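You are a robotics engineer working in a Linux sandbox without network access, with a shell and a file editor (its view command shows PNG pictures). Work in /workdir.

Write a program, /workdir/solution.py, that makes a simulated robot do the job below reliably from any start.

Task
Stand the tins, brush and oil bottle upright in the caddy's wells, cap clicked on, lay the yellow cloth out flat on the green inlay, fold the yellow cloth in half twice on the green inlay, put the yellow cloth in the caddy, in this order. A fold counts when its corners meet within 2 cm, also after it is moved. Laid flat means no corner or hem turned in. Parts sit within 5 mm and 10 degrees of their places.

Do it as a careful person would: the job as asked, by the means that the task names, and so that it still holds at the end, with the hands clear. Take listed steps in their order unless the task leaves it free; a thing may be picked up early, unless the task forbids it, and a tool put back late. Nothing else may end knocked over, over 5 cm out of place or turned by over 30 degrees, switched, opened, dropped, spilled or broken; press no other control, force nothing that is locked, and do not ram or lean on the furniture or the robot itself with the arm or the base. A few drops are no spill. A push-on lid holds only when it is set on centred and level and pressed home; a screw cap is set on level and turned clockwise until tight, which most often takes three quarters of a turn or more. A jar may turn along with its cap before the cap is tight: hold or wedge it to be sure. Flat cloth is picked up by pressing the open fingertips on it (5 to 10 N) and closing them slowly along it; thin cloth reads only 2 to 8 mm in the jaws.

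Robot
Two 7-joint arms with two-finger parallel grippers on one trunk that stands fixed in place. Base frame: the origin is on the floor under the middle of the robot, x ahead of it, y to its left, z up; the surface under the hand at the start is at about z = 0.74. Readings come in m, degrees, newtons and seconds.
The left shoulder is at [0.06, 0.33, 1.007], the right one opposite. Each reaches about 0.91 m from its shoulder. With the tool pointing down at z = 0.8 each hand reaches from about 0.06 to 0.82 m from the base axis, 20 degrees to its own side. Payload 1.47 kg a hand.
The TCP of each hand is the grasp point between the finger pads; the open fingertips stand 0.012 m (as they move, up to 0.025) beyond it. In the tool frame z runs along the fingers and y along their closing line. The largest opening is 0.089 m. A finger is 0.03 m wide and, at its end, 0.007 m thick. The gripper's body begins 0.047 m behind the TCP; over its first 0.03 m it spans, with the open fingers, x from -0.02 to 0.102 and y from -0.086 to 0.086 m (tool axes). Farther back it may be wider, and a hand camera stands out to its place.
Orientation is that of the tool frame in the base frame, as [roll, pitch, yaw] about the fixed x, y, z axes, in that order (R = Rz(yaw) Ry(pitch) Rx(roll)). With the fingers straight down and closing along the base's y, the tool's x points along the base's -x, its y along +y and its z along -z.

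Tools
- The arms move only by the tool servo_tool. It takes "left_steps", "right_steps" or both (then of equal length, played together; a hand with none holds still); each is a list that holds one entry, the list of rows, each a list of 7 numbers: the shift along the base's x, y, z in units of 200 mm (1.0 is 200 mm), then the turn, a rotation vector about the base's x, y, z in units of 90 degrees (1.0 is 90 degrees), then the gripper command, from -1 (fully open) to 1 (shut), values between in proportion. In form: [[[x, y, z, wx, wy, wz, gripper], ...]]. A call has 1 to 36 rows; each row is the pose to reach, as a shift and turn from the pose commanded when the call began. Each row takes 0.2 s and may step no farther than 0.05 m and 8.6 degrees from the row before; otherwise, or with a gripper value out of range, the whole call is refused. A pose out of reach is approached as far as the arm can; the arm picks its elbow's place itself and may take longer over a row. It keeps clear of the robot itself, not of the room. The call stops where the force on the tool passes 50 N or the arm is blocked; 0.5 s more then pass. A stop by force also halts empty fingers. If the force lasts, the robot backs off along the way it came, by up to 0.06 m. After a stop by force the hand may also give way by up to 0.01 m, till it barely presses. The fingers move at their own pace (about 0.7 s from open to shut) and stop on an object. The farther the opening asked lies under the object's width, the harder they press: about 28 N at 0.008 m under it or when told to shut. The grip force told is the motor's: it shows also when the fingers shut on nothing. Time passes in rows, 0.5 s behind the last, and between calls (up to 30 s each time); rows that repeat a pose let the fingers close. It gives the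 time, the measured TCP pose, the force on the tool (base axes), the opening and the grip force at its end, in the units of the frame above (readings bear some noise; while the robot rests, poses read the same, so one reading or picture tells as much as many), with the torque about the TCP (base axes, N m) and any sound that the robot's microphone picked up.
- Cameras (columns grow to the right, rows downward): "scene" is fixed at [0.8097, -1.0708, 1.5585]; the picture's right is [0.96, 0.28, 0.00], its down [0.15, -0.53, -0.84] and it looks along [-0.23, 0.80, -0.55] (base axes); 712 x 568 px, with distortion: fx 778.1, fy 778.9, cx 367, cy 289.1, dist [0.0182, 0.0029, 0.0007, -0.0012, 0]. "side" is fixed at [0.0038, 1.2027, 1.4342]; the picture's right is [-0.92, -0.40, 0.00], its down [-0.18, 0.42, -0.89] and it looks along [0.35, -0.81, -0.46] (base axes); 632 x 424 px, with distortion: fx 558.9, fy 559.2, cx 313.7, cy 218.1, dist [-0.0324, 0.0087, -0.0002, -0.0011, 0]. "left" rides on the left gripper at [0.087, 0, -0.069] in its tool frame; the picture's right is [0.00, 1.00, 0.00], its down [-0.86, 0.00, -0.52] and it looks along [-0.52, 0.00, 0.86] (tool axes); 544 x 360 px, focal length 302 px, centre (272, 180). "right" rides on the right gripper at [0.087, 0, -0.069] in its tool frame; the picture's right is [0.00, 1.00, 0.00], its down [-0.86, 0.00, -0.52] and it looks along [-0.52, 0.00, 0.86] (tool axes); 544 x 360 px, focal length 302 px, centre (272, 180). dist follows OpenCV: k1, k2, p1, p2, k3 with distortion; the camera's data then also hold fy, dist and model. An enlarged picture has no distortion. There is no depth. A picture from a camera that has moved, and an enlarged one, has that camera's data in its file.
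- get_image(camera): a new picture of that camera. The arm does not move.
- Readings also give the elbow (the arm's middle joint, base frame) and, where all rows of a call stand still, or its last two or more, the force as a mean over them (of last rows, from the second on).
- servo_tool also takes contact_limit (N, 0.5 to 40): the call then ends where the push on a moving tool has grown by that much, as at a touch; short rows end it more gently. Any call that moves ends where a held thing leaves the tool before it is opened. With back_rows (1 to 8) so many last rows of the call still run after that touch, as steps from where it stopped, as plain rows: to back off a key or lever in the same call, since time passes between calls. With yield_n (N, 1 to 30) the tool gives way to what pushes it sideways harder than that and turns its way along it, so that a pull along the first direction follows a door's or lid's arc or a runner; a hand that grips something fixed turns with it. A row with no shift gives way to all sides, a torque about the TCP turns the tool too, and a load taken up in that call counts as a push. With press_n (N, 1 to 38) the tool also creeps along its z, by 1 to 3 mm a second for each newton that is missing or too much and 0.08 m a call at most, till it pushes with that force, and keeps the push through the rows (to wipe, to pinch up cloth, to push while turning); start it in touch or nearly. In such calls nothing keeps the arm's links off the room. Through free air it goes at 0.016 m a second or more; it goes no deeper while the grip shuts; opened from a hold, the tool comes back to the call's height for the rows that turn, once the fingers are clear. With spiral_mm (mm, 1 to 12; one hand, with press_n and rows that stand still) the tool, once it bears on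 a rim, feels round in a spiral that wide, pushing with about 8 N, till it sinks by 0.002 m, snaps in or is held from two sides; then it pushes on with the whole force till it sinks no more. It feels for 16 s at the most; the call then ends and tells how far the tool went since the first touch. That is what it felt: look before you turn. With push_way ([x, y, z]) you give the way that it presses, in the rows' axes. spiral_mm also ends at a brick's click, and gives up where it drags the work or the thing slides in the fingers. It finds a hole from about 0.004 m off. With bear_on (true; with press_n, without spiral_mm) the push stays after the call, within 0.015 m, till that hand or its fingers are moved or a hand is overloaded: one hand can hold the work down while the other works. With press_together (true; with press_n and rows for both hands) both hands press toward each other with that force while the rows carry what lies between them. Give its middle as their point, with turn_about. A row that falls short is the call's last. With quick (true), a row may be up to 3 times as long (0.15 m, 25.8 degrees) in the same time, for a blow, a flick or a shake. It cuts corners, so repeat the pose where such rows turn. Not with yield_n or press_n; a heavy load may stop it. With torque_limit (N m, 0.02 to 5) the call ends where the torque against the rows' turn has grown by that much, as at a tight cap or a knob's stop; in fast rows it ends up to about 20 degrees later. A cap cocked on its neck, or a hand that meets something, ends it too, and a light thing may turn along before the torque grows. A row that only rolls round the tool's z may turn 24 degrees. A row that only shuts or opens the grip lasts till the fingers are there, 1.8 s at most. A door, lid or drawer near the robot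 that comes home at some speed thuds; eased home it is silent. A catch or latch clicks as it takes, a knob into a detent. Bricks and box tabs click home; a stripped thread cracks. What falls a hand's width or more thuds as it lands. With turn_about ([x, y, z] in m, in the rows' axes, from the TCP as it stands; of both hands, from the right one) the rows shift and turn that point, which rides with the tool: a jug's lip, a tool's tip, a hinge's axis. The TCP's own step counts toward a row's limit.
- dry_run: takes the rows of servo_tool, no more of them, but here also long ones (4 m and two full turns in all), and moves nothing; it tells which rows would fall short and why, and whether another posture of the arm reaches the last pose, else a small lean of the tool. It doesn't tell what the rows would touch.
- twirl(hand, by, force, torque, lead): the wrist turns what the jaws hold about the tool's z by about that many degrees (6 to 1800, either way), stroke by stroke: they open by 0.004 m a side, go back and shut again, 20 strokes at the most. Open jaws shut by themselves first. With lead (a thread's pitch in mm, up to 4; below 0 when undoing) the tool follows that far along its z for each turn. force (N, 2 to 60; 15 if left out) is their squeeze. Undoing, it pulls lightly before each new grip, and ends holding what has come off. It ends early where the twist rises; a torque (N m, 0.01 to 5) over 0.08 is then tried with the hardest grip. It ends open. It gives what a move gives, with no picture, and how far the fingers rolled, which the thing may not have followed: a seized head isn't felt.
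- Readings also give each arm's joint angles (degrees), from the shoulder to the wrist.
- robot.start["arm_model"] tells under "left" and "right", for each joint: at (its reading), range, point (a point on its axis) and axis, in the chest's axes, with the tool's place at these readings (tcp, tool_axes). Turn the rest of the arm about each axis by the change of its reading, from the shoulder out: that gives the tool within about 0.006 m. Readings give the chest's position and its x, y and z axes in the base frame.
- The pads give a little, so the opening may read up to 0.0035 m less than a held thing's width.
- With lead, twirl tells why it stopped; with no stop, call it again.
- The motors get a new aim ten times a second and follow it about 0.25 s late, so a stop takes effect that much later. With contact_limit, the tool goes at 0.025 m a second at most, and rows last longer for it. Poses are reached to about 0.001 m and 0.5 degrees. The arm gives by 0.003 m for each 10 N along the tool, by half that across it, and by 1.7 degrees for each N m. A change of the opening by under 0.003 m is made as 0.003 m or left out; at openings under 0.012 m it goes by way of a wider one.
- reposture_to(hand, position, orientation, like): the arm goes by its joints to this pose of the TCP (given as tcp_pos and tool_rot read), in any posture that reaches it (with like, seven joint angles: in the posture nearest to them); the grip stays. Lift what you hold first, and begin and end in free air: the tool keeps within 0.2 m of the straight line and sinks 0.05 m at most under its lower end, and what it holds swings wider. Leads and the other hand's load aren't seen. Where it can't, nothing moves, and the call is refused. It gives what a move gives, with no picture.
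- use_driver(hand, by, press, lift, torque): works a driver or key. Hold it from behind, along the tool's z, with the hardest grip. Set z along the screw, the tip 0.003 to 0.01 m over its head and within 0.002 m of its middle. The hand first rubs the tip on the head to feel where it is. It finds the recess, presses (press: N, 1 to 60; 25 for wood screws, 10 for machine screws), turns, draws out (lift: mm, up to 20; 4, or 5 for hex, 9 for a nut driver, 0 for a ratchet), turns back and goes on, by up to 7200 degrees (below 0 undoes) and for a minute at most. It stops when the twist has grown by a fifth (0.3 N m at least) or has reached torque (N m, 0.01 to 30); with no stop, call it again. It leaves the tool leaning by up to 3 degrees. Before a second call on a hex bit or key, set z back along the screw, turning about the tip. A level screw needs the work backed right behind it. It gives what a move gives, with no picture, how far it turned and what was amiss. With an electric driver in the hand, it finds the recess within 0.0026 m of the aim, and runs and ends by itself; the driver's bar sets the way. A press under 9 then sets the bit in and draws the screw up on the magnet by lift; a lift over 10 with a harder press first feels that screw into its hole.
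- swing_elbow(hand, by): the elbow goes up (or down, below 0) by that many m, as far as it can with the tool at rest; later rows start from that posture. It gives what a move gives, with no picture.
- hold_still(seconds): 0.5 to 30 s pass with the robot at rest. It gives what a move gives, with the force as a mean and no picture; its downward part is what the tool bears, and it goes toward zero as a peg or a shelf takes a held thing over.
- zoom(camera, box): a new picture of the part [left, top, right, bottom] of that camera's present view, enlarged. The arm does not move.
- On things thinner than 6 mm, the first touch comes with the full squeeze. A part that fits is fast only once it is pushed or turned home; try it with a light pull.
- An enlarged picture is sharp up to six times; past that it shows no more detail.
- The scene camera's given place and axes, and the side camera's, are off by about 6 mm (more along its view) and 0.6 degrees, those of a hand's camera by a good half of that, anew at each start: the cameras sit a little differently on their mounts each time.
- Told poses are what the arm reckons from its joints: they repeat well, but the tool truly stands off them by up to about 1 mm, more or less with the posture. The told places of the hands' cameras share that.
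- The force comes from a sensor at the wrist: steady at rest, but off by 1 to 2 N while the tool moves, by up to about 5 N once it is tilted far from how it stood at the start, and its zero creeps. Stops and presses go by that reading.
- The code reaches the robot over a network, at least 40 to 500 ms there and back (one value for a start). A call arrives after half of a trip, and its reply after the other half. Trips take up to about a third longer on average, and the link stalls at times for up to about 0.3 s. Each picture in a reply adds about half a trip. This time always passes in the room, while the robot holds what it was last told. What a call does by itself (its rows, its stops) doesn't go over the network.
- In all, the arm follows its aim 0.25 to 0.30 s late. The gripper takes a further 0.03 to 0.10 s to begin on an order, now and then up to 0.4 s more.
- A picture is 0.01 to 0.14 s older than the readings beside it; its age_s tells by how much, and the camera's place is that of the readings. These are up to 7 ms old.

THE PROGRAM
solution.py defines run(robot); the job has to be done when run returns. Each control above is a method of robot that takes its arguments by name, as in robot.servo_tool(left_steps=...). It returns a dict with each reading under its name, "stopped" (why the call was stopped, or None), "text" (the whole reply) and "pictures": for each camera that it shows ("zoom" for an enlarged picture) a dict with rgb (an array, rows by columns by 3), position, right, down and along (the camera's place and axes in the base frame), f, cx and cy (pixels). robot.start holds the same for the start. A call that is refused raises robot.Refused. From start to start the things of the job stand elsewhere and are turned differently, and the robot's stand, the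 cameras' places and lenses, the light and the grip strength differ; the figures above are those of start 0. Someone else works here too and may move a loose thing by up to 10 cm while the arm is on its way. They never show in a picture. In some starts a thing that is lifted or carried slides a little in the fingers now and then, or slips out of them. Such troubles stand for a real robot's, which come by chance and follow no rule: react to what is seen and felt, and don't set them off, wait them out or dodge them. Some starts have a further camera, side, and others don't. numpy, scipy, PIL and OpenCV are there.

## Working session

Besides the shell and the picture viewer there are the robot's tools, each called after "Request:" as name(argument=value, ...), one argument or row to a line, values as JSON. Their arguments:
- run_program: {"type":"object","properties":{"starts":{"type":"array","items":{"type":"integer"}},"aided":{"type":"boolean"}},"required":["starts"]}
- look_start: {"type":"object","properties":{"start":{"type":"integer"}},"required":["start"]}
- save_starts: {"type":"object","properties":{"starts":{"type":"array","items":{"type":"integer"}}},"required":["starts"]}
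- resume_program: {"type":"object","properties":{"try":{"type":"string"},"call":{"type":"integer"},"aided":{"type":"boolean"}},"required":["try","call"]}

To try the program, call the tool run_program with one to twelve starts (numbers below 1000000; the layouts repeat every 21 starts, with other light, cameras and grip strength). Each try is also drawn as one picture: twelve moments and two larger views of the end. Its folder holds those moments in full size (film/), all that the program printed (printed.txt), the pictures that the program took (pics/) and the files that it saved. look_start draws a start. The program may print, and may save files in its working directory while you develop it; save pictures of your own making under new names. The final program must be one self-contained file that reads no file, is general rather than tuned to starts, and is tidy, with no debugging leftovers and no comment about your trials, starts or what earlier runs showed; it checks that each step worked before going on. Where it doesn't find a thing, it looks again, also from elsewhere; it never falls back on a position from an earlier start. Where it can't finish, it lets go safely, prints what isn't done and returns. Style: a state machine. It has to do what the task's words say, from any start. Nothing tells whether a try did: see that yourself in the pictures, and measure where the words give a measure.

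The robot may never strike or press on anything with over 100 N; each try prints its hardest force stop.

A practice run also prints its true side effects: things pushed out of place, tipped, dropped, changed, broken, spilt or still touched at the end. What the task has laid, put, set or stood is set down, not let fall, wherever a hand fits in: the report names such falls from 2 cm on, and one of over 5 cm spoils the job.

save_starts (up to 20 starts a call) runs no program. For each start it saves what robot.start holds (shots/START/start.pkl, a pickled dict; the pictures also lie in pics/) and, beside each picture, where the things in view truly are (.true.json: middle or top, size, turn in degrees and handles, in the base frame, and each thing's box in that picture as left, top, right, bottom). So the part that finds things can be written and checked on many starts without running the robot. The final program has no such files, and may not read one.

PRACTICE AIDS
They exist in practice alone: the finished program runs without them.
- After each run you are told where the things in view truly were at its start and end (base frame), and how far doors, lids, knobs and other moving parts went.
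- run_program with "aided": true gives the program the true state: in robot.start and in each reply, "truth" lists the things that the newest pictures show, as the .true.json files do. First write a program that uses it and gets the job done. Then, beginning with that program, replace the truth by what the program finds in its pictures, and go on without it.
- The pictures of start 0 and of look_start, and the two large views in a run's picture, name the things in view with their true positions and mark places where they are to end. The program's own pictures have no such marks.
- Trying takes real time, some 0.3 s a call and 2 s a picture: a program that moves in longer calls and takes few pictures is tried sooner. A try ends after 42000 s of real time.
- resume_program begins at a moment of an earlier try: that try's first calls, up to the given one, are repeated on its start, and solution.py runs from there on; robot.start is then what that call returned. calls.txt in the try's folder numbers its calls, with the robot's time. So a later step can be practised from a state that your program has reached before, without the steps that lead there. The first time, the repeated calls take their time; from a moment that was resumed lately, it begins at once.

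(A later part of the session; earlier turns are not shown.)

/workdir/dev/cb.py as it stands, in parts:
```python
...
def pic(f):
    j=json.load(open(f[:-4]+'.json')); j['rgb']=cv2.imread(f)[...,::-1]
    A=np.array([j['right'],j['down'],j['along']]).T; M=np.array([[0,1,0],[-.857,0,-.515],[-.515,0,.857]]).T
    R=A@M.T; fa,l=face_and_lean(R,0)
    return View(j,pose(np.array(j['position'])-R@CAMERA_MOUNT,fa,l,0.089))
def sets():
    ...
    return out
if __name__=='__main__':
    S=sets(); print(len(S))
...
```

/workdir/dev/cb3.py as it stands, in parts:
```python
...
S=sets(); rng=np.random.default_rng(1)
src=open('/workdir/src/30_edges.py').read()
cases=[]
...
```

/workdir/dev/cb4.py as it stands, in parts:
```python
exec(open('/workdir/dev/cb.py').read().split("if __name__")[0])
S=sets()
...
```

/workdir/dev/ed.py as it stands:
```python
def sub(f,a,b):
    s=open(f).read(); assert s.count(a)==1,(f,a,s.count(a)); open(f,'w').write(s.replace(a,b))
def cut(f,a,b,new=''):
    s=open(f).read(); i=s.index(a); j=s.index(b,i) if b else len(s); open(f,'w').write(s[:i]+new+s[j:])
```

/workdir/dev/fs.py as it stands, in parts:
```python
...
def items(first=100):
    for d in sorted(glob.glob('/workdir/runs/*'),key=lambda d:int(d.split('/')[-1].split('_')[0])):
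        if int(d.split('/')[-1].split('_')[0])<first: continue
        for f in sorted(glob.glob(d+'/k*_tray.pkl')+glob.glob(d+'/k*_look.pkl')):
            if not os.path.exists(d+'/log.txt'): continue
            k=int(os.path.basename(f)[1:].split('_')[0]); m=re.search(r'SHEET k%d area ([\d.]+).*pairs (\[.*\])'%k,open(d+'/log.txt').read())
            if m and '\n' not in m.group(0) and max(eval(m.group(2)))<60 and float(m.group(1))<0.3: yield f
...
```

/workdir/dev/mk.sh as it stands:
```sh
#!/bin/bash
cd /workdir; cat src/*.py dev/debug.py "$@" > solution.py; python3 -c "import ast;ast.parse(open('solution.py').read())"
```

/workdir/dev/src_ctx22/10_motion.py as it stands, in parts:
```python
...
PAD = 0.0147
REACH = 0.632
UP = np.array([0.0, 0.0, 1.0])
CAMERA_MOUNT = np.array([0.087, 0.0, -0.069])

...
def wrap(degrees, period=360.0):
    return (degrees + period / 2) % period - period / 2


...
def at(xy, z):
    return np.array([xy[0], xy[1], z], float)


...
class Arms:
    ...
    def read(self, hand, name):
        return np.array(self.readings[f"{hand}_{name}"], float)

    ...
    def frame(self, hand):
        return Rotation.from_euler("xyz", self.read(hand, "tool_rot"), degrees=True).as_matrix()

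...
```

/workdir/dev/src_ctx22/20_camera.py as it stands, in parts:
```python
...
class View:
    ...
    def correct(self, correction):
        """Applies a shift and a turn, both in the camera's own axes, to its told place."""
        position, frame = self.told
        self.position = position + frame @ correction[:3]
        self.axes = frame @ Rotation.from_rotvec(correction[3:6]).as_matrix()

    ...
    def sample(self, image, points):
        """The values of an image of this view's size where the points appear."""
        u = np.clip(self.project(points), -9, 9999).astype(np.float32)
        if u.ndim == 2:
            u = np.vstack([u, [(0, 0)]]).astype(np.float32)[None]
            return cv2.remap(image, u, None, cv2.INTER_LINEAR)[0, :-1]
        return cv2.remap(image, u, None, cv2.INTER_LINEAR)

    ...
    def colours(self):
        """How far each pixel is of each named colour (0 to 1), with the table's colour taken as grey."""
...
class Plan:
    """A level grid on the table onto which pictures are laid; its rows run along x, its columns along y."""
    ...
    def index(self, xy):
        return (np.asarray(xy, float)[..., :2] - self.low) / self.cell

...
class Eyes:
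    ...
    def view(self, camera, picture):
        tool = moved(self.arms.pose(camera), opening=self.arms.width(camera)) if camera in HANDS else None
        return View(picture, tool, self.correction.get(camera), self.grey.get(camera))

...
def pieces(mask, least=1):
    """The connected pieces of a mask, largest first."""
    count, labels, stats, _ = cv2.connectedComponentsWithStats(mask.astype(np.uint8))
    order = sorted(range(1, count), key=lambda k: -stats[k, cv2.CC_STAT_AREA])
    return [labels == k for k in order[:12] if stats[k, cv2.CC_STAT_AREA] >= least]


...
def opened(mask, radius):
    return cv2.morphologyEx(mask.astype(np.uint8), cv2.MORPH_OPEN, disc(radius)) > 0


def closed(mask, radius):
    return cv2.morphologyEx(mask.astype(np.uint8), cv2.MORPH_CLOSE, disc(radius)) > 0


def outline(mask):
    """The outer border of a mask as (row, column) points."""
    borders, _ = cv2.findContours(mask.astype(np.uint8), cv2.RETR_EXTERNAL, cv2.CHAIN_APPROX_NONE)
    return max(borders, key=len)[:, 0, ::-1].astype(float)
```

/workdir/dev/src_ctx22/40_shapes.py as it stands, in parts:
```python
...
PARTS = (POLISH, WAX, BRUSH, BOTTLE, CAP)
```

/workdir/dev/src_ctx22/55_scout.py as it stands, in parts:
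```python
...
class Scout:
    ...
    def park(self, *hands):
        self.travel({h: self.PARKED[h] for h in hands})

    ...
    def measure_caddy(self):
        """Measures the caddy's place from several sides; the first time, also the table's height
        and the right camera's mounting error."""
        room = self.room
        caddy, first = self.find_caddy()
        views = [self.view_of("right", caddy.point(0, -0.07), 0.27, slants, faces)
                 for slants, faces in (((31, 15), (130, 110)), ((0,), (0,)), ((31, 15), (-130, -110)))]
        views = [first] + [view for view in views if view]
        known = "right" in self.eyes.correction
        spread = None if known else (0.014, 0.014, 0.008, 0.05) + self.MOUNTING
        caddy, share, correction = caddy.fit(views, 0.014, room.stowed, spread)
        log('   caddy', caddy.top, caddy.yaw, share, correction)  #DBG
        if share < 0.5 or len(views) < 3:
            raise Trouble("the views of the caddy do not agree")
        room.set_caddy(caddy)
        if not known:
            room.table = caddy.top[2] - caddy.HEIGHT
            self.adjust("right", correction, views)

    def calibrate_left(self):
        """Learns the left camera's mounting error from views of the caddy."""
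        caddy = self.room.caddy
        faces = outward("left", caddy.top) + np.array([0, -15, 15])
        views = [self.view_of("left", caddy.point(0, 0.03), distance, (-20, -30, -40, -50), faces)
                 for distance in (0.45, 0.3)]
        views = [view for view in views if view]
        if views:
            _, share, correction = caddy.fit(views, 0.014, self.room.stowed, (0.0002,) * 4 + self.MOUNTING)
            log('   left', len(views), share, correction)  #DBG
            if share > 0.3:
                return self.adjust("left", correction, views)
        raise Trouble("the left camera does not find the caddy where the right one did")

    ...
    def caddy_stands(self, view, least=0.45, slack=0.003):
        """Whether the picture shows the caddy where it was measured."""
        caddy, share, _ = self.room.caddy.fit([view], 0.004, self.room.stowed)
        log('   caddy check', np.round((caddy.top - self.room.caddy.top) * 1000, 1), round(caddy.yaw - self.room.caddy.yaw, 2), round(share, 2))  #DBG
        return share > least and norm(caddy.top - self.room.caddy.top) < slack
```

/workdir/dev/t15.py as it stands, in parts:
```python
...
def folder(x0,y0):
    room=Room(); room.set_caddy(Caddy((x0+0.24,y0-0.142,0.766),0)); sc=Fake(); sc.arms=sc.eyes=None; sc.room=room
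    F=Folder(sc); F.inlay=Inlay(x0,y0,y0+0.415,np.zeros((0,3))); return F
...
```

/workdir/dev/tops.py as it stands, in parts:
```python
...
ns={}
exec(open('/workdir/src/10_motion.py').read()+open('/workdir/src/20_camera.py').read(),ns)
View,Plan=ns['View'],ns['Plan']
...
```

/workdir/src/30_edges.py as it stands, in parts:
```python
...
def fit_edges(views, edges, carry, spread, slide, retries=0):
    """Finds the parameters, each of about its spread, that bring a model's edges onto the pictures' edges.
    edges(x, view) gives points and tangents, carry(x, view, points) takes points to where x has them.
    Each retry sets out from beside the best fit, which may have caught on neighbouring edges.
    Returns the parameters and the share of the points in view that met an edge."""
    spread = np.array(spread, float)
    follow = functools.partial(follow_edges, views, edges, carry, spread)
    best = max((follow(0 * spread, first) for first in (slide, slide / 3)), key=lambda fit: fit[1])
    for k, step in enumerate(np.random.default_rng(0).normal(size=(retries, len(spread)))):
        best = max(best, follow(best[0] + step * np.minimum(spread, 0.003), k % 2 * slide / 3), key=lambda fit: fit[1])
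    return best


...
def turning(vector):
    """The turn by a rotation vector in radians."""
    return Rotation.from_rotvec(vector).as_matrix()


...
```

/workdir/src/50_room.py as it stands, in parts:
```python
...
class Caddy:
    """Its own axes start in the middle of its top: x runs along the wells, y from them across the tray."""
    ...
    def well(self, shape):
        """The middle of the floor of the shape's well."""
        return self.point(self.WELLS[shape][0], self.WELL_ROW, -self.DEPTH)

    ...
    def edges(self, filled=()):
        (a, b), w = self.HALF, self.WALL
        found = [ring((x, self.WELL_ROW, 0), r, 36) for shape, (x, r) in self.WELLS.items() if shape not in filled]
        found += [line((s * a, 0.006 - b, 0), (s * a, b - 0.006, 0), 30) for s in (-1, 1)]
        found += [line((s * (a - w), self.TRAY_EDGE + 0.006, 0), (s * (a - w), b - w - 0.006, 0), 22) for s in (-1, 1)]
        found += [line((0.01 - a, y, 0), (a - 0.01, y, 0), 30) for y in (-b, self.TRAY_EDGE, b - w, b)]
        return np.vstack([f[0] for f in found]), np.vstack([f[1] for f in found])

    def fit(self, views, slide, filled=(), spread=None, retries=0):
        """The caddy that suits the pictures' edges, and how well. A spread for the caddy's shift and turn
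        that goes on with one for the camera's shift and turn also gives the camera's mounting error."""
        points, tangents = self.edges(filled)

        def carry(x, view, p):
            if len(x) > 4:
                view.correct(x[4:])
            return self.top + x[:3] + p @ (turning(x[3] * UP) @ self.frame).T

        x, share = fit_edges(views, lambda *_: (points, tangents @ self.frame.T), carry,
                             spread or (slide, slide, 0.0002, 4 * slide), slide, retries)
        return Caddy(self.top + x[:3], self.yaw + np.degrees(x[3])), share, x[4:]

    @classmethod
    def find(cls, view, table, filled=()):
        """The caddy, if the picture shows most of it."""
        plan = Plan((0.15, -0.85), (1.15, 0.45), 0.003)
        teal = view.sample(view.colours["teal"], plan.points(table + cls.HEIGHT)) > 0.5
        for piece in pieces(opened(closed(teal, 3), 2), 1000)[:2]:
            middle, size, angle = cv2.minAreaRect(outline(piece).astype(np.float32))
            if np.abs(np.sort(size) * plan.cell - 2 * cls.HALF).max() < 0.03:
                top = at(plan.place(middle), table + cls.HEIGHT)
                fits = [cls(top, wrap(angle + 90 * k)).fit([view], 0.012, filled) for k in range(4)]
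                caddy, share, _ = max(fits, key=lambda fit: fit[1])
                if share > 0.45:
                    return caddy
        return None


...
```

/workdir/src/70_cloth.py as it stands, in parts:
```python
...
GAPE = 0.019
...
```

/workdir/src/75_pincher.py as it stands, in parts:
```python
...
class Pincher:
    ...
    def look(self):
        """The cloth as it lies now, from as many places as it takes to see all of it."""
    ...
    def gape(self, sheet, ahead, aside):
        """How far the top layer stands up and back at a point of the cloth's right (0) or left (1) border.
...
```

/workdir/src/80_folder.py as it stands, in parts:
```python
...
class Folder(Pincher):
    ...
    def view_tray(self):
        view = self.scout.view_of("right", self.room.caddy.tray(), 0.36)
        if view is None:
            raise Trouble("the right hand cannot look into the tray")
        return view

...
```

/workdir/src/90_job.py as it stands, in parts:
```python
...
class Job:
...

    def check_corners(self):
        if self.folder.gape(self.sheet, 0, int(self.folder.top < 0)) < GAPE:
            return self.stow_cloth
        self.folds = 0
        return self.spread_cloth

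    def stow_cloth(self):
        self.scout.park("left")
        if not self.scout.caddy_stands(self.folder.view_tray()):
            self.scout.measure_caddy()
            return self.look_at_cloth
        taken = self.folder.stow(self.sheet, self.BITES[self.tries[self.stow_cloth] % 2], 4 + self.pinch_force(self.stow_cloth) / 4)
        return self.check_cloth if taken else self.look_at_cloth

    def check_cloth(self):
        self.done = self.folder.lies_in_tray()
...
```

```bash
cd /workdir && python3 - <<'E'
exec(open('dev/ed.py').read())
sub('src/30_edges.py','np.minimum(spread, 0.003)','np.minimum(spread, 0.005)')
f='src/50_room.py'
cut(f,'    def fit(self, views','    @classmethod\n    def find','''    def fit(self, views, slide, filled=(), spread=None, retries=0):
        """The caddy that suits the pictures' edges, and how well. A spread for the caddy's shift and turn
        that goes on with one for the camera's shift and turn also gives the camera's mounting error.
        The arm may stray a little from its told pose, differently in each picture."""
        points, tangents = self.edges(filled)
        spread = spread or (slide, slide, 0.0002, 4 * slide)
        strays = (STRAY if len(views) > 1 else 1e-5,) * 3 * len(views)

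        def carry(x, view, p):
            if len(spread) > 4:
                view.correct(x[4:10])
            stray = x[len(spread):].reshape(-1, 3)[views.index(view)]
            return self.top + x[:3] + stray + p @ (turning(x[3] * UP) @ self.frame).T

        x, share = fit_edges(views, lambda *_: (points, tangents @ self.frame.T), carry, spread + strays, slide, retries)
        return Caddy(self.top + x[:3], self.yaw + np.degrees(x[3])), share, x[4:len(spread)]

''')
sub(f,'.fit([view], 0.012, filled) for k in range(4)]','.fit([view], 0.012, filled, (0.012, 0.012, 0.005, 0.05), 4) for k in range(4)]')
sub(f,'''                if share > 0.45:
                    return caddy
''','''                if share > 0.45:
                    return cls(at(caddy.top, top[2]), caddy.yaw)
''')
sub('src/10_motion.py','REACH = 0.632\n','REACH = 0.632\nSTRAY = 0.001\n')
f='src/55_scout.py'
sub(f,'caddy.fit(views, 0.014, room.stowed, spread)','caddy.fit(views, 0.014, room.stowed, spread, 12)')
sub(f,'(0.0002,) * 4 + self.MOUNTING)','(0.0002,) * 4 + self.MOUNTING, 60)')
f='src/90_job.py'
cut(f,'    def check_corners','        taken = ','''    def check_corners(self):
        if self.folder.gape(self.sheet, 0, int(self.folder.top < 0)) < GAPE:
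            return self.check_caddy
        self.folds = 0
        return self.spread_cloth

    def check_caddy(self):
        self.scout.park("left")
        if not self.scout.caddy_stands(self.folder.view_tray()):
            self.scout.measure_caddy()
        return self.look_at_cloth

    def stow_cloth(self):
        self.scout.park("left")
''')
E
cat > dev/cb5.py <<'E'
exec(open('/workdir/dev/cb.py').read().split("if __name__")[0])
S=sets(); C=[]
for k,(fs,cad,sh) in sorted(S.items()):
    if len(fs)<(4 if k[0]=='R' else 2): continue
    vs=[pic(f) for f in fs]; c=Caddy(*cad) if cad else Caddy.find(vs[0],0.74)
    if c is None: print('none',k)
    else: C.append((k,vs,c))
for STRAY,zs in ((1e-5,0.008),(0.001,0.008),(0.001,0.002)):
    E=[];L=[];t=time.time()
    for k,vs,c in C:
        for v in vs: v.correct(np.zeros(6))
        if k[0]=='R':
            r=c.fit(vs,0.014,[],(0.014,0.014,zs,0.05)+Scout.MOUNTING,12); e=r[0].top-(0.698,-0.3205,0.766); e[:2]=wrap(e[:2],0.05)
            E.append((*(e*1000),r[0].yaw,r[1]))
            if k[1] in (116,100): print('  ',k,np.round(E[-1],2),(r[2]*1000).round(1))
        elif zs>0.003:
            r=c.fit(vs,0.014,PARTS,(0.0002,)*4+Scout.MOUNTING,60); L.append((r[1],r[2][2]*1000))
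    E=np.array(E); print(STRAY,zs,len(E),'mean',E.mean(0).round(2),'sd',E.std(0).round(2),'max',np.abs(E).max(0).round(2),'minshare',E[:,4].min().round(2),round(time.time()-t))
    if L: print(np.round(np.array(L).T,2))
E
python3 dev/cb5.py
```

```text
none ('R', 83, 0)
   ('R', 100, 0) [ 2.47 -0.51  0.44 -0.54  0.83] [ 2.7  0.5 -2.5  4.4  4.6 -3.4]
   ('R', 116, 0) [ 0.55 -0.01 -0.45 -0.42  0.94] [-1.6 -0.5 -2.   0.2  7.  -0. ]
   ('R', 116, 1) [-0.01 -1.21  3.44 -0.9   0.68] [-0.3  0.9 -6.6  3.6  3.6  8. ]
1e-05 0.008 31 mean [ 0.27  0.24  0.15 -0.07  0.93] sd [0.71 0.73 0.86 0.24 0.06] max [2.47 1.77 3.44 0.9  1.  ] minshare 0.68 73
[[ 0.84  0.83  0.82  0.89  0.86  0.89  0.89  0.85  0.82  0.85  0.87  0.88  0.91  0.84  0.85  0.92  0.92  0.87  0.84  0.89]
 [ 8.36 -1.03 -2.03  2.47 -7.34 -4.61 -3.82 -5.81  7.86 -0.48  0.27  6.31  5.56 -0.46 -6.22 -0.41  1.38  0.13  0.39 -8.67]]
   ('R', 100, 0) [ 2.51 -0.37 -0.57 -0.58  0.88] [ 3.  -0.3 -1.3  2.9  3.5 -2.8]
   ('R', 116, 0) [ 0.53 -0.01 -0.67 -0.43  0.93] [-1.6 -0.4 -2.   0.9  7.2  0.1]
   ('R', 116, 1) [ 0.45  0.96 -2.48 -0.61  0.89] [-0.9 -0.2 -0.3  1.9  3.9  2.6]
0.001 0.008 31 mean [ 0.34  0.33 -0.26 -0.08  0.95] sd [0.75 0.68 1.11 0.23 0.04] max [2.51 1.76 2.67 0.61 1.  ] minshare 0.84 71
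[[ 0.85  0.82  0.85  0.9   0.86  0.9   0.9   0.85  0.83  0.85  0.88  0.89  0.9   0.85  0.87  0.92  0.92  0.87  0.83  0.89]
 [ 7.59 -1.37 -2.44  2.34 -7.34 -4.91 -3.69 -6.91  7.64 -0.34  0.21  5.9   5.15 -0.94 -6.54 -0.64  1.41  0.01  0.25 -8.6 ]]
   ('R', 100, 0) [ 2.44 -0.38 -0.25 -0.57  0.88] [ 3.  -0.1 -1.6  3.   3.4 -3. ]
   ('R', 116, 0) [ 0.38 -0.11 -0.13 -0.43  0.93] [-1.5 -0.2 -2.5  0.9  7.2  0.1]
   ('R', 116, 1) [ 0.25  0.96 -1.02 -0.65  0.88] [-0.9  0.3 -1.7  2.1  3.8  3. ]
0.001 0.002 31 mean [ 0.31  0.31 -0.1  -0.08  0.95] sd [0.74 0.67 0.47 0.23 0.04] max [2.44 1.74 1.1  0.65 1.  ] minshare 0.83 38
```

```bash
cd /workdir && sed -i 's/(0.014, 0.014, 0.008, 0.05) + self.MOUNTING/(0.014, 0.014, 0.0025, 0.05) + self.MOUNTING/' src/55_scout.py && cat > dev/cb6.py <<'E'
exec(open('/workdir/dev/cb.py').read().split("if __name__")[0])
fs=sets()[('R',83,0)][0]; v=pic(fs[0]); print(fs[0])
plan = Plan((0.15, -0.85), (1.15, 0.45), 0.003)
teal = v.sample(v.colours["teal"], plan.points(0.766)) > 0.5
for piece in pieces(opened(closed(teal, 3), 2), 1000)[:2]: print(np.array(cv2.minAreaRect(outline(piece).astype(np.float32))[1])*3)
E
python3 dev/cb6.py; grep -m3 -E "   caddy|TROUB" runs/123_start83/log.txt; cat > dev/lab22.py <<'E'
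def _l(self):
    self.folder.look(); self.check_caddy(); return self.finish
Job.look_at_cloth=_l
E
dev/mk.sh dev/lab22.py
```

```text
/workdir/runs/123_start83/pics/011_right.png
[303. 282.]
   caddy [ 0.54852307 -0.26938227  0.76566809] 0.1273557132493822 0.9375 [-0.00302257  0.00141013  0.00244284  0.00169688  0.00070729  0.00324848]
   caddy check [ 0.3 -0.2 -0. ] 0.03 0.84
   caddy check [-0.2  0.2 -0. ] -0.03 0.8
```

Request:
run_program(
  starts=[116,127,128,129,130,131,132,133,134,135,136,137],
  aided=true,
)

```text
start 116: the program ran to its end; ended at 362 s after 245 calls; force stops 0; side effects: none; picture: runs/128_start116/film.png
truly, at the start (base frame, m): polish tin middle [0.525, -0.227, 0.762], turned -102.0 degrees; wax tin middle [0.493, -0.313, 0.762], turned 132.0 degrees; oil bottle middle [0.501, -0.39, 0.782], turned -81.0 degrees; dusting brush middle [0.632, -0.112, 0.748], turned -24.0 degrees; black bottle cap middle [0.548, -0.379, 0.749], turned -19.0 degrees; yellow cloth middle [0.71, 0.009, 0.758], its own corners [[0.659, 0.048, 0.741], [0.607, 0.021, 0.768], [0.769, -0.114, 0.742], [0.78, 0.117, 0.744]], 26% lying open; green inlay top [0.738, 0.177, 0.74], turned -90.0 degrees; caddy top [0.698, -0.288, 0.745], turned -90.0 degrees; caddy middle [0.698, -0.321, 0.753], turned -90.0 degrees
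truly, at the end (base frame, m): polish tin middle [0.612, -0.415, 0.767], turned -104.0 degrees; wax tin middle [0.681, -0.418, 0.767], turned 125.0 degrees; oil bottle middle [0.742, -0.42, 0.787], turned -88.0 degrees; dusting brush middle [0.798, -0.424, 0.789], turned -39.0 degrees; black bottle cap middle [0.742, -0.42, 0.822], turned 108.0 degrees; yellow cloth middle [0.71, 0.009, 0.758], its own corners [[0.659, 0.048, 0.741], [0.607, 0.021, 0.768], [0.769, -0.114, 0.742], [0.78, 0.117, 0.744]], 26% lying open; green inlay top [0.738, 0.177, 0.74], turned -90.0 degrees; caddy top [0.706, -0.29, 0.745], turned -92.0 degrees; blue t-shirt middle [0.645, 0.332, 0.762], its own corners (two of the hem, then the upper outer ends) [[0.594, 0.309, 0.743], [0.649, 0.338, 0.742], [0.677, 0.27, 0.741], [0.601, 0.447, 0.741]], the middle of its top edge [0.69, 0.367, 0.742], 22% lying open
Setback: the brush has slipped out
Setback: no way was found to carry the oil bottle
Not done: the cloth is not folded and in the caddy.

start 127: the program ran to its end; ended at 429 s after 240 calls; force stops 0; side effects: none; picture: runs/128_start127/film.png
truly, at the start (base frame, m): polish tin middle [0.452, -0.123, 0.762], turned -169.0 degrees; wax tin middle [0.474, -0.237, 0.762], turned -139.0 degrees; oil bottle middle [0.457, -0.323, 0.782], turned -27.0 degrees; dusting brush middle [0.471, 0.048, 0.748], turned 33.0 degrees; black bottle cap middle [0.405, -0.233, 0.749], turned 4.0 degrees; yellow cloth middle [0.657, 0.104, 0.759], its own corners [[0.609, 0.146, 0.741], [0.543, 0.116, 0.759], [0.728, 0.013, 0.743], [0.719, 0.21, 0.745]], 24% lying open; green inlay top [0.688, 0.327, 0.74], turned -90.0 degrees; caddy top [0.648, -0.138, 0.745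], turned -90.0 degrees; caddy middle [0.648, -0.17, 0.753], turned -90.0 degrees; blue t-shirt middle [0.594, 0.482, 0.762], its own corners (two of the hem, then the upper outer ends) [[0.544, 0.459, 0.743], [0.599, 0.488, 0.742], [0.627, 0.42, 0.741], [0.551, 0.597, 0.741]], the middle of its top edge [0.64, 0.517, 0.742], 22% lying open
truly, at the end (base frame, m): polish tin middle [0.56, -0.267, 0.767], turned -168.0 degrees; wax tin middle [0.628, -0.268, 0.767], turned -137.0 degrees; oil bottle middle [0.691, -0.269, 0.787], turned -26.0 degrees; dusting brush middle [0.747, -0.267, 0.789], turned 74.0 degrees; black bottle cap middle [0.691, -0.269, 0.822], turned 94.0 degrees; yellow cloth middle [0.657, 0.104, 0.759], its own corners [[0.609, 0.146, 0.741], [0.543, 0.116, 0.759], [0.728, 0.013, 0.743], [0.719, 0.21, 0.745]], 24% lying open; green inlay top [0.688, 0.327, 0.74], turned -90.0 degrees; caddy top [0.648, -0.138, 0.745], turned -90.0 degrees; blue t-shirt middle [0.594, 0.482, 0.762], its own corners (two of the hem, then the upper outer ends) [[0.544, 0.459, 0.743], [0.599, 0.488, 0.742], [0.627, 0.42, 0.741], [0.551, 0.597, 0.741]], the middle of its top edge [0.64, 0.517, 0.742], 22% lying open
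Setback: the right hand did not arrive (stopped in row 10 (right hand): the held thing left the tool; the commanded pose is now the measured one)
Not done: the cloth is not folded and in the caddy.

start 128: the program ran to its end; ended at 369 s after 242 calls; force stops 0; side effects: none; picture: runs/128_start128/film.png
truly, at the start (base frame, m): polish tin middle [0.512, -0.211, 0.762], turned -117.0 degrees; wax tin middle [0.519, -0.338, 0.762], turned 34.0 degrees; oil bottle middle [0.472, -0.4, 0.782], turned -4.0 degrees; dusting brush middle [0.526, -0.093, 0.748], turned -3.0 degrees; black bottle cap middle [0.539, -0.406, 0.749], turned -21.0 degrees; yellow cloth middle [0.761, 0.034, 0.759], its own corners [[0.702, 0.039, 0.741], [0.666, -0.016, 0.762], [0.866, -0.01, 0.742], [0.744, 0.146, 0.744]], 21% lying open; green inlay top [0.738, 0.227, 0.74], turned -90.0 degrees; caddy top [0.698, -0.238, 0.745], turned -90.0 degrees; blue t-shirt middle [0.645, 0.382, 0.762], its own corners (two of the hem, then the upper outer ends) [[0.594, 0.359, 0.743], [0.649, 0.388, 0.742], [0.677, 0.32, 0.741], [0.601, 0.497, 0.741]], the middle of its top edge [0.69, 0.417, 0.742], 22% lying open
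truly, at the end (base frame, m): polish tin middle [0.61, -0.367, 0.767], turned -116.0 degrees; wax tin middle [0.68, -0.368, 0.767], turned 34.0 degrees; oil bottle middle [0.743, -0.367, 0.787], turned -4.0 degrees; dusting brush middle [0.797, -0.368, 0.789], turned -60.0 degrees; black bottle cap middle [0.743, -0.367, 0.822], turned -133.0 degrees; yellow cloth middle [0.761, 0.034, 0.759], its own corners [[0.702, 0.039, 0.741], [0.666, -0.016, 0.762], [0.866, -0.01, 0.742], [0.744, 0.146, 0.744]], 21% lying open; green inlay top [0.738, 0.227, 0.74], turned -90.0 degrees; caddy top [0.699, -0.238, 0.745], turned -90.0 degrees; blue t-shirt middle [0.645, 0.382, 0.762], its own corners (two of the hem, then the upper outer ends) [[0.594, 0.359, 0.743], [0.649, 0.388, 0.742], [0.677, 0.32, 0.741], [0.601, 0.497, 0.741]], the middle of its top edge [0.69, 0.417, 0.742], 22% lying open
Setback: the right hand did not arrive (stopped in row 8 (right hand): the held thing left the tool; the commanded pose is now the measured one)
Setback: no way was found to carry the oil bottle
Not done: the cloth is not folded and in the caddy.

start 129: the program ran to its end; ended at 325 s after 198 calls; force stops 0; side effects: none; picture: runs/128_start129/film.png
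truly, at the start (base frame, m): polish tin middle [0.477, -0.29, 0.762], turned -89.0 degrees; wax tin middle [0.443, -0.466, 0.762], turned 124.0 degrees; oil bottle middle [0.481, -0.375, 0.782], turned -159.0 degrees; dusting brush middle [0.534, -0.073, 0.748], turned 31.0 degrees; black bottle cap middle [0.414, -0.381, 0.749], turned 166.0 degrees; yellow cloth middle [0.641, 0.004, 0.762], its own corners [[0.575, 0.069, 0.741], [0.52, -0.007, 0.753], [0.699, -0.084, 0.741], [0.67, 0.06, 0.751]], 22% lying open; green inlay top [0.688, 0.177, 0.74], turned -90.0 degrees; caddy top [0.648, -0.288, 0.745], turned -90.0 degrees; blue t-shirt middle [0.595, 0.332, 0.762], its own corners (two of the hem, then the upper outer ends) [[0.544, 0.309, 0.743], [0.599, 0.338, 0.742], [0.627, 0.27, 0.741], [0.551, 0.447, 0.741]], the middle of its top edge [0.64, 0.367, 0.742], 22% lying open
truly, at the end (base frame, m): polish tin middle [0.56, -0.419, 0.767], turned -89.0 degrees; wax tin middle [0.629, -0.419, 0.767], turned 125.0 degrees; oil bottle middle [0.691, -0.419, 0.787], turned -160.0 degrees; dusting brush middle [0.746, -0.418, 0.789], turned -7.0 degrees; black bottle cap middle [0.691, -0.419, 0.822], turned -91.0 degrees; yellow cloth middle [0.641, 0.004, 0.762], its own corners [[0.575, 0.069, 0.741], [0.52, -0.007, 0.753], [0.699, -0.084, 0.741], [0.67, 0.06, 0.751]], 22% lying open; green inlay top [0.688, 0.177, 0.74], turned -90.0 degrees; caddy top [0.648, -0.288, 0.745], turned -90.0 degrees; blue t-shirt middle [0.595, 0.332, 0.762], its own corners (two of the hem, then the upper outer ends) [[0.544, 0.309, 0.743], [0.599, 0.338, 0.742], [0.627, 0.27, 0.741], [0.551, 0.447, 0.741]], the middle of its top edge [0.64, 0.367, 0.742], 22% lying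 open; caddy middle [0.648, -0.32, 0.753], turned -90.0 degrees
Setback: the right hand did not arrive (stopped in row 5 (right hand): the held thing left the tool; the commanded pose is now the measured one)
Not done: the cloth is not folded and in the caddy.

start 130: the program ran to its end; ended at 291 s after 183 calls; force stops 0; side effects: none; picture: runs/128_start130/film.png
truly, at the start (base frame, m): polish tin middle [0.455, -0.124, 0.762], turned -156.0 degrees; wax tin middle [0.447, -0.205, 0.762], turned 150.0 degrees; oil bottle middle [0.472, -0.319, 0.782], turned -13.0 degrees; dusting brush middle [0.471, 0.047, 0.748], turned -21.0 degrees; black bottle cap middle [0.472, -0.363, 0.749], turned 174.0 degrees; yellow cloth middle [0.668, 0.17, 0.758], its own corners [[0.614, 0.219, 0.741], [0.578, 0.132, 0.756], [0.824, 0.133, 0.747], [0.692, 0.303, 0.741]], 27% lying open; green inlay top [0.688, 0.277, 0.74], turned -90.0 degrees; caddy top [0.648, -0.188, 0.745], turned -90.0 degrees; blue t-shirt middle [0.595, 0.432, 0.762], its own corners (two of the hem, then the upper outer ends) [[0.544, 0.409, 0.743], [0.599, 0.438, 0.742], [0.627, 0.37, 0.741], [0.551, 0.547, 0.741]], the middle of its top edge [0.64, 0.467, 0.742], 22% lying open; caddy middle [0.648, -0.22, 0.753], turned -90.0 degrees
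truly, at the end (base frame, m): polish tin middle [0.561, -0.317, 0.767], turned -156.0 degrees; wax tin middle [0.628, -0.317, 0.767], turned 149.0 degrees; oil bottle middle [0.691, -0.317, 0.787], turned -14.0 degrees; dusting brush middle [0.746, -0.318, 0.789], turned -60.0 degrees; black bottle cap middle [0.691, -0.317, 0.822], turned -122.0 degrees; yellow cloth middle [0.668, 0.17, 0.758], its own corners [[0.614, 0.219, 0.741], [0.578, 0.132, 0.756], [0.824, 0.133, 0.747], [0.692, 0.303, 0.741]], 27% lying open; green inlay top [0.688, 0.277, 0.74], turned -90.0 degrees; caddy top [0.648, -0.188, 0.745], turned -90.0 degrees; blue t-shirt middle [0.595, 0.432, 0.762], its own corners (two of the hem, then the upper outer ends) [[0.544, 0.409, 0.743], [0.599, 0.438, 0.742], [0.627, 0.37, 0.741], [0.551, 0.547, 0.741]], the middle of its top edge [0.64, 0.467, 0.742], 22% lying open
Not done: the cloth is not folded and in the caddy.

start 131: the program ran to its end; ended at 353 s after 190 calls; force stops 0; side effects: none; picture: runs/128_start131/film.png
truly, at the start (base frame, m): polish tin middle [0.492, -0.244, 0.762], turned -87.0 degrees; wax tin middle [0.458, -0.33, 0.762], turned -12.0 degrees; oil bottle middle [0.524, -0.349, 0.782], turned 143.0 degrees; dusting brush middle [0.5, -0.144, 0.748], turned 35.0 degrees; black bottle cap middle [0.503, -0.458, 0.749], turned 160.0 degrees; yellow cloth middle [0.699, 0.021, 0.756], its own corners [[0.645, 0.07, 0.741], [0.58, 0.041, 0.757], [0.754, -0.1, 0.743], [0.743, 0.064, 0.742]], 23% lying open; green inlay top [0.738, 0.177, 0.74], turned -90.0 degrees; caddy top [0.698, -0.288, 0.745], turned -90.0 degrees; caddy middle [0.698, -0.321, 0.753], turned -90.0 degrees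; blue t-shirt middle [0.645, 0.332, 0.762], its own corners (two of the hem, then the upper outer ends) [[0.594, 0.309, 0.743], [0.649, 0.338, 0.742], [0.677, 0.27, 0.741], [0.601, 0.447, 0.741]], the middle of its top edge [0.69, 0.367, 0.742], 22% lying open
truly, at the end (base frame, m): polish tin middle [0.61, -0.418, 0.767], turned -87.0 degrees; wax tin middle [0.679, -0.418, 0.767], turned -12.0 degrees; oil bottle middle [0.741, -0.417, 0.787], turned 142.0 degrees; dusting brush middle [0.796, -0.417, 0.789], turned 44.0 degrees; black bottle cap middle [0.741, -0.417, 0.822], turned -151.0 degrees; yellow cloth middle [0.699, 0.021, 0.756], its own corners [[0.645, 0.07, 0.741], [0.58, 0.041, 0.757], [0.754, -0.1, 0.743], [0.743, 0.064, 0.742]], 23% lying open; green inlay top [0.738, 0.177, 0.74], turned -90.0 degrees; caddy top [0.698, -0.288, 0.745], turned -90.0 degrees; blue t-shirt middle [0.645, 0.332, 0.762], its own corners (two of the hem, then the upper outer ends) [[0.594, 0.309, 0.743], [0.649, 0.338, 0.742], [0.677, 0.27, 0.741], [0.601, 0.447, 0.741]], the middle of its top edge [0.69, 0.367, 0.742], 22% lying open
Setback: the right hand did not arrive (stopped in row 25 (right hand): the held thing left the tool; the commanded pose is now the measured one)
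Not done: the cloth is not folded and in the caddy.

start 132: the program ran to its end; ended at 402 s after 197 calls; force stops 0; side effects: none; picture: runs/128_start132/film.png
truly, at the start (base frame, m): polish tin middle [0.454, -0.289, 0.762], turned -121.0 degrees; wax tin middle [0.469, -0.441, 0.762], turned 24.0 degrees; oil bottle middle [0.449, -0.355, 0.782], turned -83.0 degrees; dusting brush middle [0.565, -0.086, 0.748], turned 16.0 degrees; black bottle cap middle [0.387, -0.392, 0.749], turned -175.0 degrees; yellow cloth middle [0.671, -0.044, 0.762], its own corners [[0.627, 0.011, 0.741], [0.565, -0.023, 0.76], [0.737, -0.134, 0.742], [0.729, 0.043, 0.741]], 20% lying open; green inlay top [0.688, 0.177, 0.74], turned -90.0 degrees; caddy top [0.648, -0.288, 0.745], turned -90.0 degrees; caddy middle [0.648, -0.32, 0.753], turned -90.0 degrees; blue t-shirt middle [0.595, 0.332, 0.762], its own corners (two of the hem, then the upper outer ends) [[0.544, 0.309, 0.743], [0.599, 0.338, 0.742], [0.627, 0.27, 0.741], [0.551, 0.447, 0.741]], the middle of its top edge [0.64, 0.367, 0.742], 22% lying open
truly, at the end (base frame, m): polish tin middle [0.56, -0.417, 0.767], turned -121.0 degrees; wax tin middle [0.629, -0.416, 0.767], turned 23.0 degrees; oil bottle middle [0.692, -0.417, 0.787], turned -82.0 degrees; dusting brush middle [0.746, -0.417, 0.789], turned 61.0 degrees; black bottle cap middle [0.692, -0.417, 0.822], turned -113.0 degrees; yellow cloth middle [0.671, -0.044, 0.762], its own corners [[0.627, 0.011, 0.741], [0.565, -0.023, 0.76], [0.737, -0.134, 0.742], [0.729, 0.043, 0.741]], 20% lying open; green inlay top [0.688, 0.177, 0.74], turned -90.0 degrees; caddy top [0.648, -0.287, 0.745], turned -90.0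 degrees; blue t-shirt middle [0.595, 0.332, 0.762], its own corners (two of the hem, then the upper outer ends) [[0.544, 0.309, 0.743], [0.599, 0.338, 0.742], [0.627, 0.27, 0.741], [0.551, 0.447, 0.741]], the middle of its top edge [0.64, 0.367, 0.742], 22% lying open; caddy middle [0.648, -0.32, 0.753], turned -90.0 degrees
Setback: the wax tin has moved
Not done: the cloth is not folded and in the caddy.

start 133: the program ran to its end; ended at 330 s after 199 calls; force stops 0; side effects: none; picture: runs/128_start133/film.png
truly, at the start (base frame, m): polish tin middle [0.439, -0.23, 0.762], turned -92.0 degrees; wax tin middle [0.479, -0.295, 0.762], turned -85.0 degrees; oil bottle middle [0.433, -0.451, 0.782], turned 28.0 degrees; dusting brush middle [0.497, -0.063, 0.748], turned -4.0 degrees; black bottle cap middle [0.446, -0.369, 0.749], turned 129.0 degrees; yellow cloth middle [0.687, -0.032, 0.758], its own corners [[0.623, 0.007, 0.741], [0.565, -0.059, 0.748], [0.799, -0.102, 0.741], [0.744, 0.098, 0.741]], 28% lying open; green inlay top [0.688, 0.177, 0.74], turned -90.0 degrees; caddy top [0.648, -0.288, 0.745], turned -90.0 degrees; caddy middle [0.648, -0.32, 0.753], turned -90.0 degrees
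truly, at the end (base frame, m): polish tin middle [0.56, -0.418, 0.767], turned -92.0 degrees; wax tin middle [0.629, -0.418, 0.767], turned -85.0 degrees; oil bottle middle [0.691, -0.418, 0.787], turned 28.0 degrees; dusting brush middle [0.747, -0.419, 0.789], turned -75.0 degrees; black bottle cap middle [0.691, -0.418, 0.822], turned -86.0 degrees; yellow cloth middle [0.687, -0.032, 0.758], its own corners [[0.623, 0.007, 0.741], [0.565, -0.059, 0.748], [0.799, -0.102, 0.741], [0.744, 0.098, 0.741]], 28% lying open; green inlay top [0.688, 0.177, 0.74], turned -90.0 degrees; caddy top [0.648, -0.288, 0.745], turned -90.0 degrees; blue t-shirt middle [0.595, 0.332, 0.762], its own corners (two of the hem, then the upper outer ends) [[0.544, 0.309, 0.743], [0.599, 0.338, 0.742], [0.627, 0.27, 0.741], [0.551, 0.447, 0.741]], the middle of its top edge [0.64, 0.367, 0.742], 22% lying open; caddy middle [0.648, -0.32, 0.753], turned -90.0 degrees
Setback: the right hand did not arrive (stopped in row 14 (right hand): the held thing left the tool; the commanded pose is now the measured one)
Not done: the cloth is not folded and in the caddy.

start 134: the program ran to its end; ended at 282 s after 179 calls; force stops 0; side effects: none; picture: runs/128_start134/film.png
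truly, at the start (base frame, m): polish tin middle [0.412, -0.123, 0.762], turned -95.0 degrees; wax tin middle [0.397, -0.222, 0.762], turned -104.0 degrees; oil bottle middle [0.393, -0.307, 0.782], turned 162.0 degrees; dusting brush middle [0.441, 0.049, 0.748], turned -13.0 degrees; black bottle cap middle [0.407, -0.356, 0.749], turned -128.0 degrees; yellow cloth middle [0.67, 0.08, 0.76], its own corners [[0.595, 0.115, 0.741], [0.545, 0.053, 0.756], [0.762, 0.009, 0.743], [0.688, 0.153, 0.753]], 24% lying open; green inlay top [0.638, 0.277, 0.74], turned -90.0 degrees; caddy top [0.598, -0.188, 0.745], turned -90.0 degrees; caddy middle [0.598, -0.22, 0.753], turned -90.0 degrees; blue t-shirt middle [0.545, 0.432, 0.762], its own corners (two of the hem, then the upper outer ends) [[0.494, 0.409, 0.743], [0.549, 0.438, 0.742], [0.577, 0.37, 0.741], [0.501, 0.547, 0.741]], the middle of its top edge [0.59, 0.467, 0.742], 22% lying open
truly, at the end (base frame, m): polish tin middle [0.51, -0.316, 0.767], turned -94.0 degrees; wax tin middle [0.578, -0.317, 0.767], turned -104.0 degrees; oil bottle middle [0.641, -0.316, 0.787], turned 161.0 degrees; dusting brush middle [0.695, -0.317, 0.789], turned -74.0 degrees; black bottle cap middle [0.641, -0.316, 0.822], turned -96.0 degrees; yellow cloth middle [0.67, 0.08, 0.76], its own corners [[0.595, 0.115, 0.741], [0.545, 0.053, 0.756], [0.762, 0.009, 0.743], [0.688, 0.153, 0.753]], 24% lying open; green inlay top [0.638, 0.277, 0.74], turned -90.0 degrees; caddy top [0.598, -0.188, 0.745], turned -90.0 degrees; blue t-shirt middle [0.545, 0.432, 0.762], its own corners (two of the hem, then the upper outer ends) [[0.494, 0.409, 0.743], [0.549, 0.438, 0.742], [0.577, 0.37, 0.741], [0.501, 0.547, 0.741]],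 the middle of its top edge [0.59, 0.467, 0.742], 22% lying open; caddy middle [0.598, -0.22, 0.753], turned -90.0 degrees
Not done: the cloth is not folded and in the caddy.

start 135: the program ran to its end; ended at 314 s after 204 calls; force stops 0; side effects: none; picture: runs/128_start135/film.png
truly, at the start (base frame, m): polish tin middle [0.358, -0.185, 0.762], turned -168.0 degrees; wax tin middle [0.33, -0.364, 0.762], turned 113.0 degrees; oil bottle middle [0.333, -0.301, 0.782], turned 73.0 degrees; dusting brush middle [0.463, -0.07, 0.748], turned 13.0 degrees; black bottle cap middle [0.326, -0.44, 0.749], turned 136.0 degrees; yellow cloth middle [0.486, 0.041, 0.757], its own corners [[0.405, 0.061, 0.741], [0.372, 0.008, 0.762], [0.581, -0.027, 0.741], [0.606, 0.154, 0.742]], 31% lying open; green inlay top [0.588, 0.227, 0.74], turned -90.0 degrees; caddy top [0.548, -0.238, 0.745], turned -90.0 degrees; caddy middle [0.548, -0.27, 0.753], turned -90.0 degrees; blue t-shirt middle [0.495, 0.382, 0.762], its own corners (two of the hem, then the upper outer ends) [[0.444, 0.359, 0.743], [0.499, 0.388, 0.742], [0.527, 0.32, 0.741], [0.451, 0.497, 0.741]], the middle of its top edge [0.54, 0.417, 0.742], 22% lying open
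truly, at the end (base frame, m): polish tin middle [0.46, -0.368, 0.767], turned -168.0 degrees; wax tin middle [0.529, -0.368, 0.767], turned 113.0 degrees; oil bottle middle [0.592, -0.367, 0.787], turned 74.0 degrees; dusting brush middle [0.647, -0.367, 0.789], turned 75.0 degrees; black bottle cap middle [0.592, -0.367, 0.822], turned 1.0 degrees; yellow cloth middle [0.486, 0.041, 0.757], its own corners [[0.405, 0.061, 0.741], [0.372, 0.008, 0.762], [0.581, -0.027, 0.741], [0.606, 0.154, 0.742]], 31% lying open; green inlay top [0.588, 0.227, 0.74], turned -90.0 degrees; caddy top [0.548, -0.238, 0.745], turned -90.0 degrees; blue t-shirt middle [0.495, 0.382, 0.762], its own corners (two of the hem, then the upper outer ends) [[0.444, 0.359, 0.743], [0.499, 0.388, 0.742], [0.527, 0.32, 0.741], [0.451, 0.497, 0.741]], the middle of its top edge [0.54, 0.417, 0.742], 22% lying open; caddy middle [0.548, -0.27, 0.753], turned -90.0 degrees
Setback: the bottle cap has moved
Not done: the cloth is not folded and in the caddy.

start 136: the program ran to its end; ended at 329 s after 202 calls; force stops 0; side effects: none; picture: runs/128_start136/film.png
truly, at the start (base frame, m): polish tin middle [0.365, -0.255, 0.762], turned -76.0 degrees; wax tin middle [0.352, -0.366, 0.762], turned -102.0 degrees; oil bottle middle [0.304, -0.251, 0.782], turned 91.0 degrees; dusting brush middle [0.396, -0.068, 0.748], turned 34.0 degrees; black bottle cap middle [0.313, -0.44, 0.749], turned 115.0 degrees; yellow cloth middle [0.548, 0.031, 0.762], its own corners [[0.48, 0.063, 0.741], [0.43, 0.006, 0.751], [0.61, -0.048, 0.741], [0.533, 0.08, 0.772]], 19% lying open; green inlay top [0.588, 0.177, 0.74], turned -90.0 degrees; caddy top [0.548, -0.288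, 0.745], turned -90.0 degrees; caddy middle [0.548, -0.32, 0.753], turned -90.0 degrees; blue t-shirt middle [0.495, 0.332, 0.762], its own corners (two of the hem, then the upper outer ends) [[0.444, 0.309, 0.743], [0.499, 0.338, 0.742], [0.527, 0.27, 0.741], [0.451, 0.447, 0.741]], the middle of its top edge [0.54, 0.367, 0.742], 22% lying open
truly, at the end (base frame, m): polish tin middle [0.458, -0.416, 0.767], turned -76.0 degrees; wax tin middle [0.528, -0.417, 0.767], turned -105.0 degrees; oil bottle middle [0.592, -0.418, 0.787], turned 90.0 degrees; dusting brush middle [0.646, -0.417, 0.789], turned 76.0 degrees; black bottle cap middle [0.592, -0.418, 0.822], turned -144.0 degrees; yellow cloth middle [0.548, 0.031, 0.762], its own corners [[0.48, 0.063, 0.741], [0.43, 0.006, 0.751], [0.61, -0.048, 0.741], [0.533, 0.08, 0.772]], 19% lying open; green inlay top [0.588, 0.177, 0.74], turned -90.0 degrees; caddy top [0.548, -0.287, 0.745], turned -90.0 degrees; blue t-shirt middle [0.495, 0.332, 0.762], its own corners (two of the hem, then the upper outer ends) [[0.444, 0.309, 0.743], [0.499, 0.338, 0.742], [0.527, 0.27, 0.741], [0.451, 0.447, 0.741]], the middle of its top edge [0.54, 0.367, 0.742], 22% lying open; caddy middle [0.548, -0.32, 0.753], turned -90.0 degrees; folded blue t-shirt middle [0.478, 0.648, 0.771], turned -89.0 degrees; folded blue t-shirt middle [0.488, 0.652, 0.75], turned -91.0 degrees
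Setback: the wax tin has moved
Not done: the cloth is not folded and in the caddy.

start 137: the program ran to its end; ended at 406 s after 252 calls; force stops 0; side effects: none; picture: runs/128_start137/film.png
truly, at the start (base frame, m): polish tin middle [0.525, -0.227, 0.762], turned -102.0 degrees; wax tin middle [0.493, -0.313, 0.762], turned 132.0 degrees; oil bottle middle [0.501, -0.389, 0.782], turned -81.0 degrees; dusting brush middle [0.632, -0.111, 0.748], turned -24.0 degrees; black bottle cap middle [0.548, -0.379, 0.749], turned -19.0 degrees; yellow cloth middle [0.71, 0.01, 0.758], its own corners [[0.659, 0.048, 0.741], [0.607, 0.021, 0.768], [0.769, -0.113, 0.742], [0.78, 0.117, 0.744]], 26% lying open; green inlay top [0.738, 0.177, 0.74], turned -90.0 degrees; caddy top [0.698, -0.288, 0.745], turned -90.0 degrees; caddy middle [0.698, -0.32, 0.753], turned -90.0 degrees
truly, at the end (base frame, m): polish tin middle [0.608, -0.418, 0.767], turned -102.0 degrees; wax tin middle [0.679, -0.417, 0.767], turned 128.0 degrees; oil bottle middle [0.741, -0.417, 0.787], turned -81.0 degrees; dusting brush middle [0.796, -0.417, 0.789], turned -60.0 degrees; black bottle cap middle [0.741, -0.417, 0.822], turned 110.0 degrees; yellow cloth middle [0.71, 0.01, 0.758], its own corners [[0.659, 0.048, 0.741], [0.607, 0.021, 0.768], [0.769, -0.113, 0.742], [0.78, 0.117, 0.744]], 26% lying open; green inlay top [0.738, 0.177, 0.74], turned -90.0 degrees; caddy top [0.698, -0.288, 0.745], turned -90.0 degrees; blue t-shirt middle [0.645, 0.332, 0.762], its own corners (two of the hem, then the upper outer ends) [[0.594, 0.309, 0.743], [0.649, 0.338, 0.742], [0.677, 0.27, 0.741], [0.601, 0.447, 0.741]], the middle of its top edge [0.69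, 0.367, 0.742], 22% lying open
Setback: no way was found to carry the oil bottle
Not done: the cloth is not folded and in the caddy.
```

```bash
cd /workdir; for f in runs/128_*/log.txt; do echo $f $(grep -E "   caddy \[" $f | sed -E 's/.*\] (\S+) (\S{4}).*\[.*/\2/') L $(grep -E "   left [12]" $f | cut -c11-14) $(grep "caddy check" $f | tail -1); done
```

```text
runs/128_start116/log.txt 0.90 0.73 L 0.49 caddy check [ 3.8 1.3 -0. ] -0.25 0.36
runs/128_start127/log.txt 0.92 L 0.83 caddy check [ 0.8 -0.3 0. ] 0.03 0.7
runs/128_start128/log.txt 0.96 L 0.87 caddy check [ 0.3 0. -0. ] 0.08 0.87
runs/128_start129/log.txt 0.99 L 0.90 caddy check [0.9 0.7 0. ] 0.06 0.88
runs/128_start130/log.txt 0.96 L 0.83 caddy check [0. 0.1 0. ] 0.01 0.82
runs/128_start131/log.txt 0.95 L 0.93 caddy check [ 0.4 -0.5 0. ] -0.05 0.82
runs/128_start132/log.txt 0.97 L 0.93 caddy check [ 0. 0.3 -0. ] 0.03 0.89
runs/128_start133/log.txt 0.99 L 0.92 caddy check [0.1 0.3 0. ] -0.02 0.96
runs/128_start134/log.txt 0.97 L 0.85 caddy check [0.5 0.1 0. ] -0.0 0.79
runs/128_start135/log.txt 0.89 L 0.82 caddy check [ 0.8 0.5 -0. ] 0.1 0.71
runs/128_start136/log.txt 0.90 L 0.82 caddy check [-0.1 0.4 0. ] -0.05 0.7
runs/128_start137/log.txt 0.94 L 0.83 caddy check [ 0.2 -0.3 -0. ] 0.01 0.74
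```

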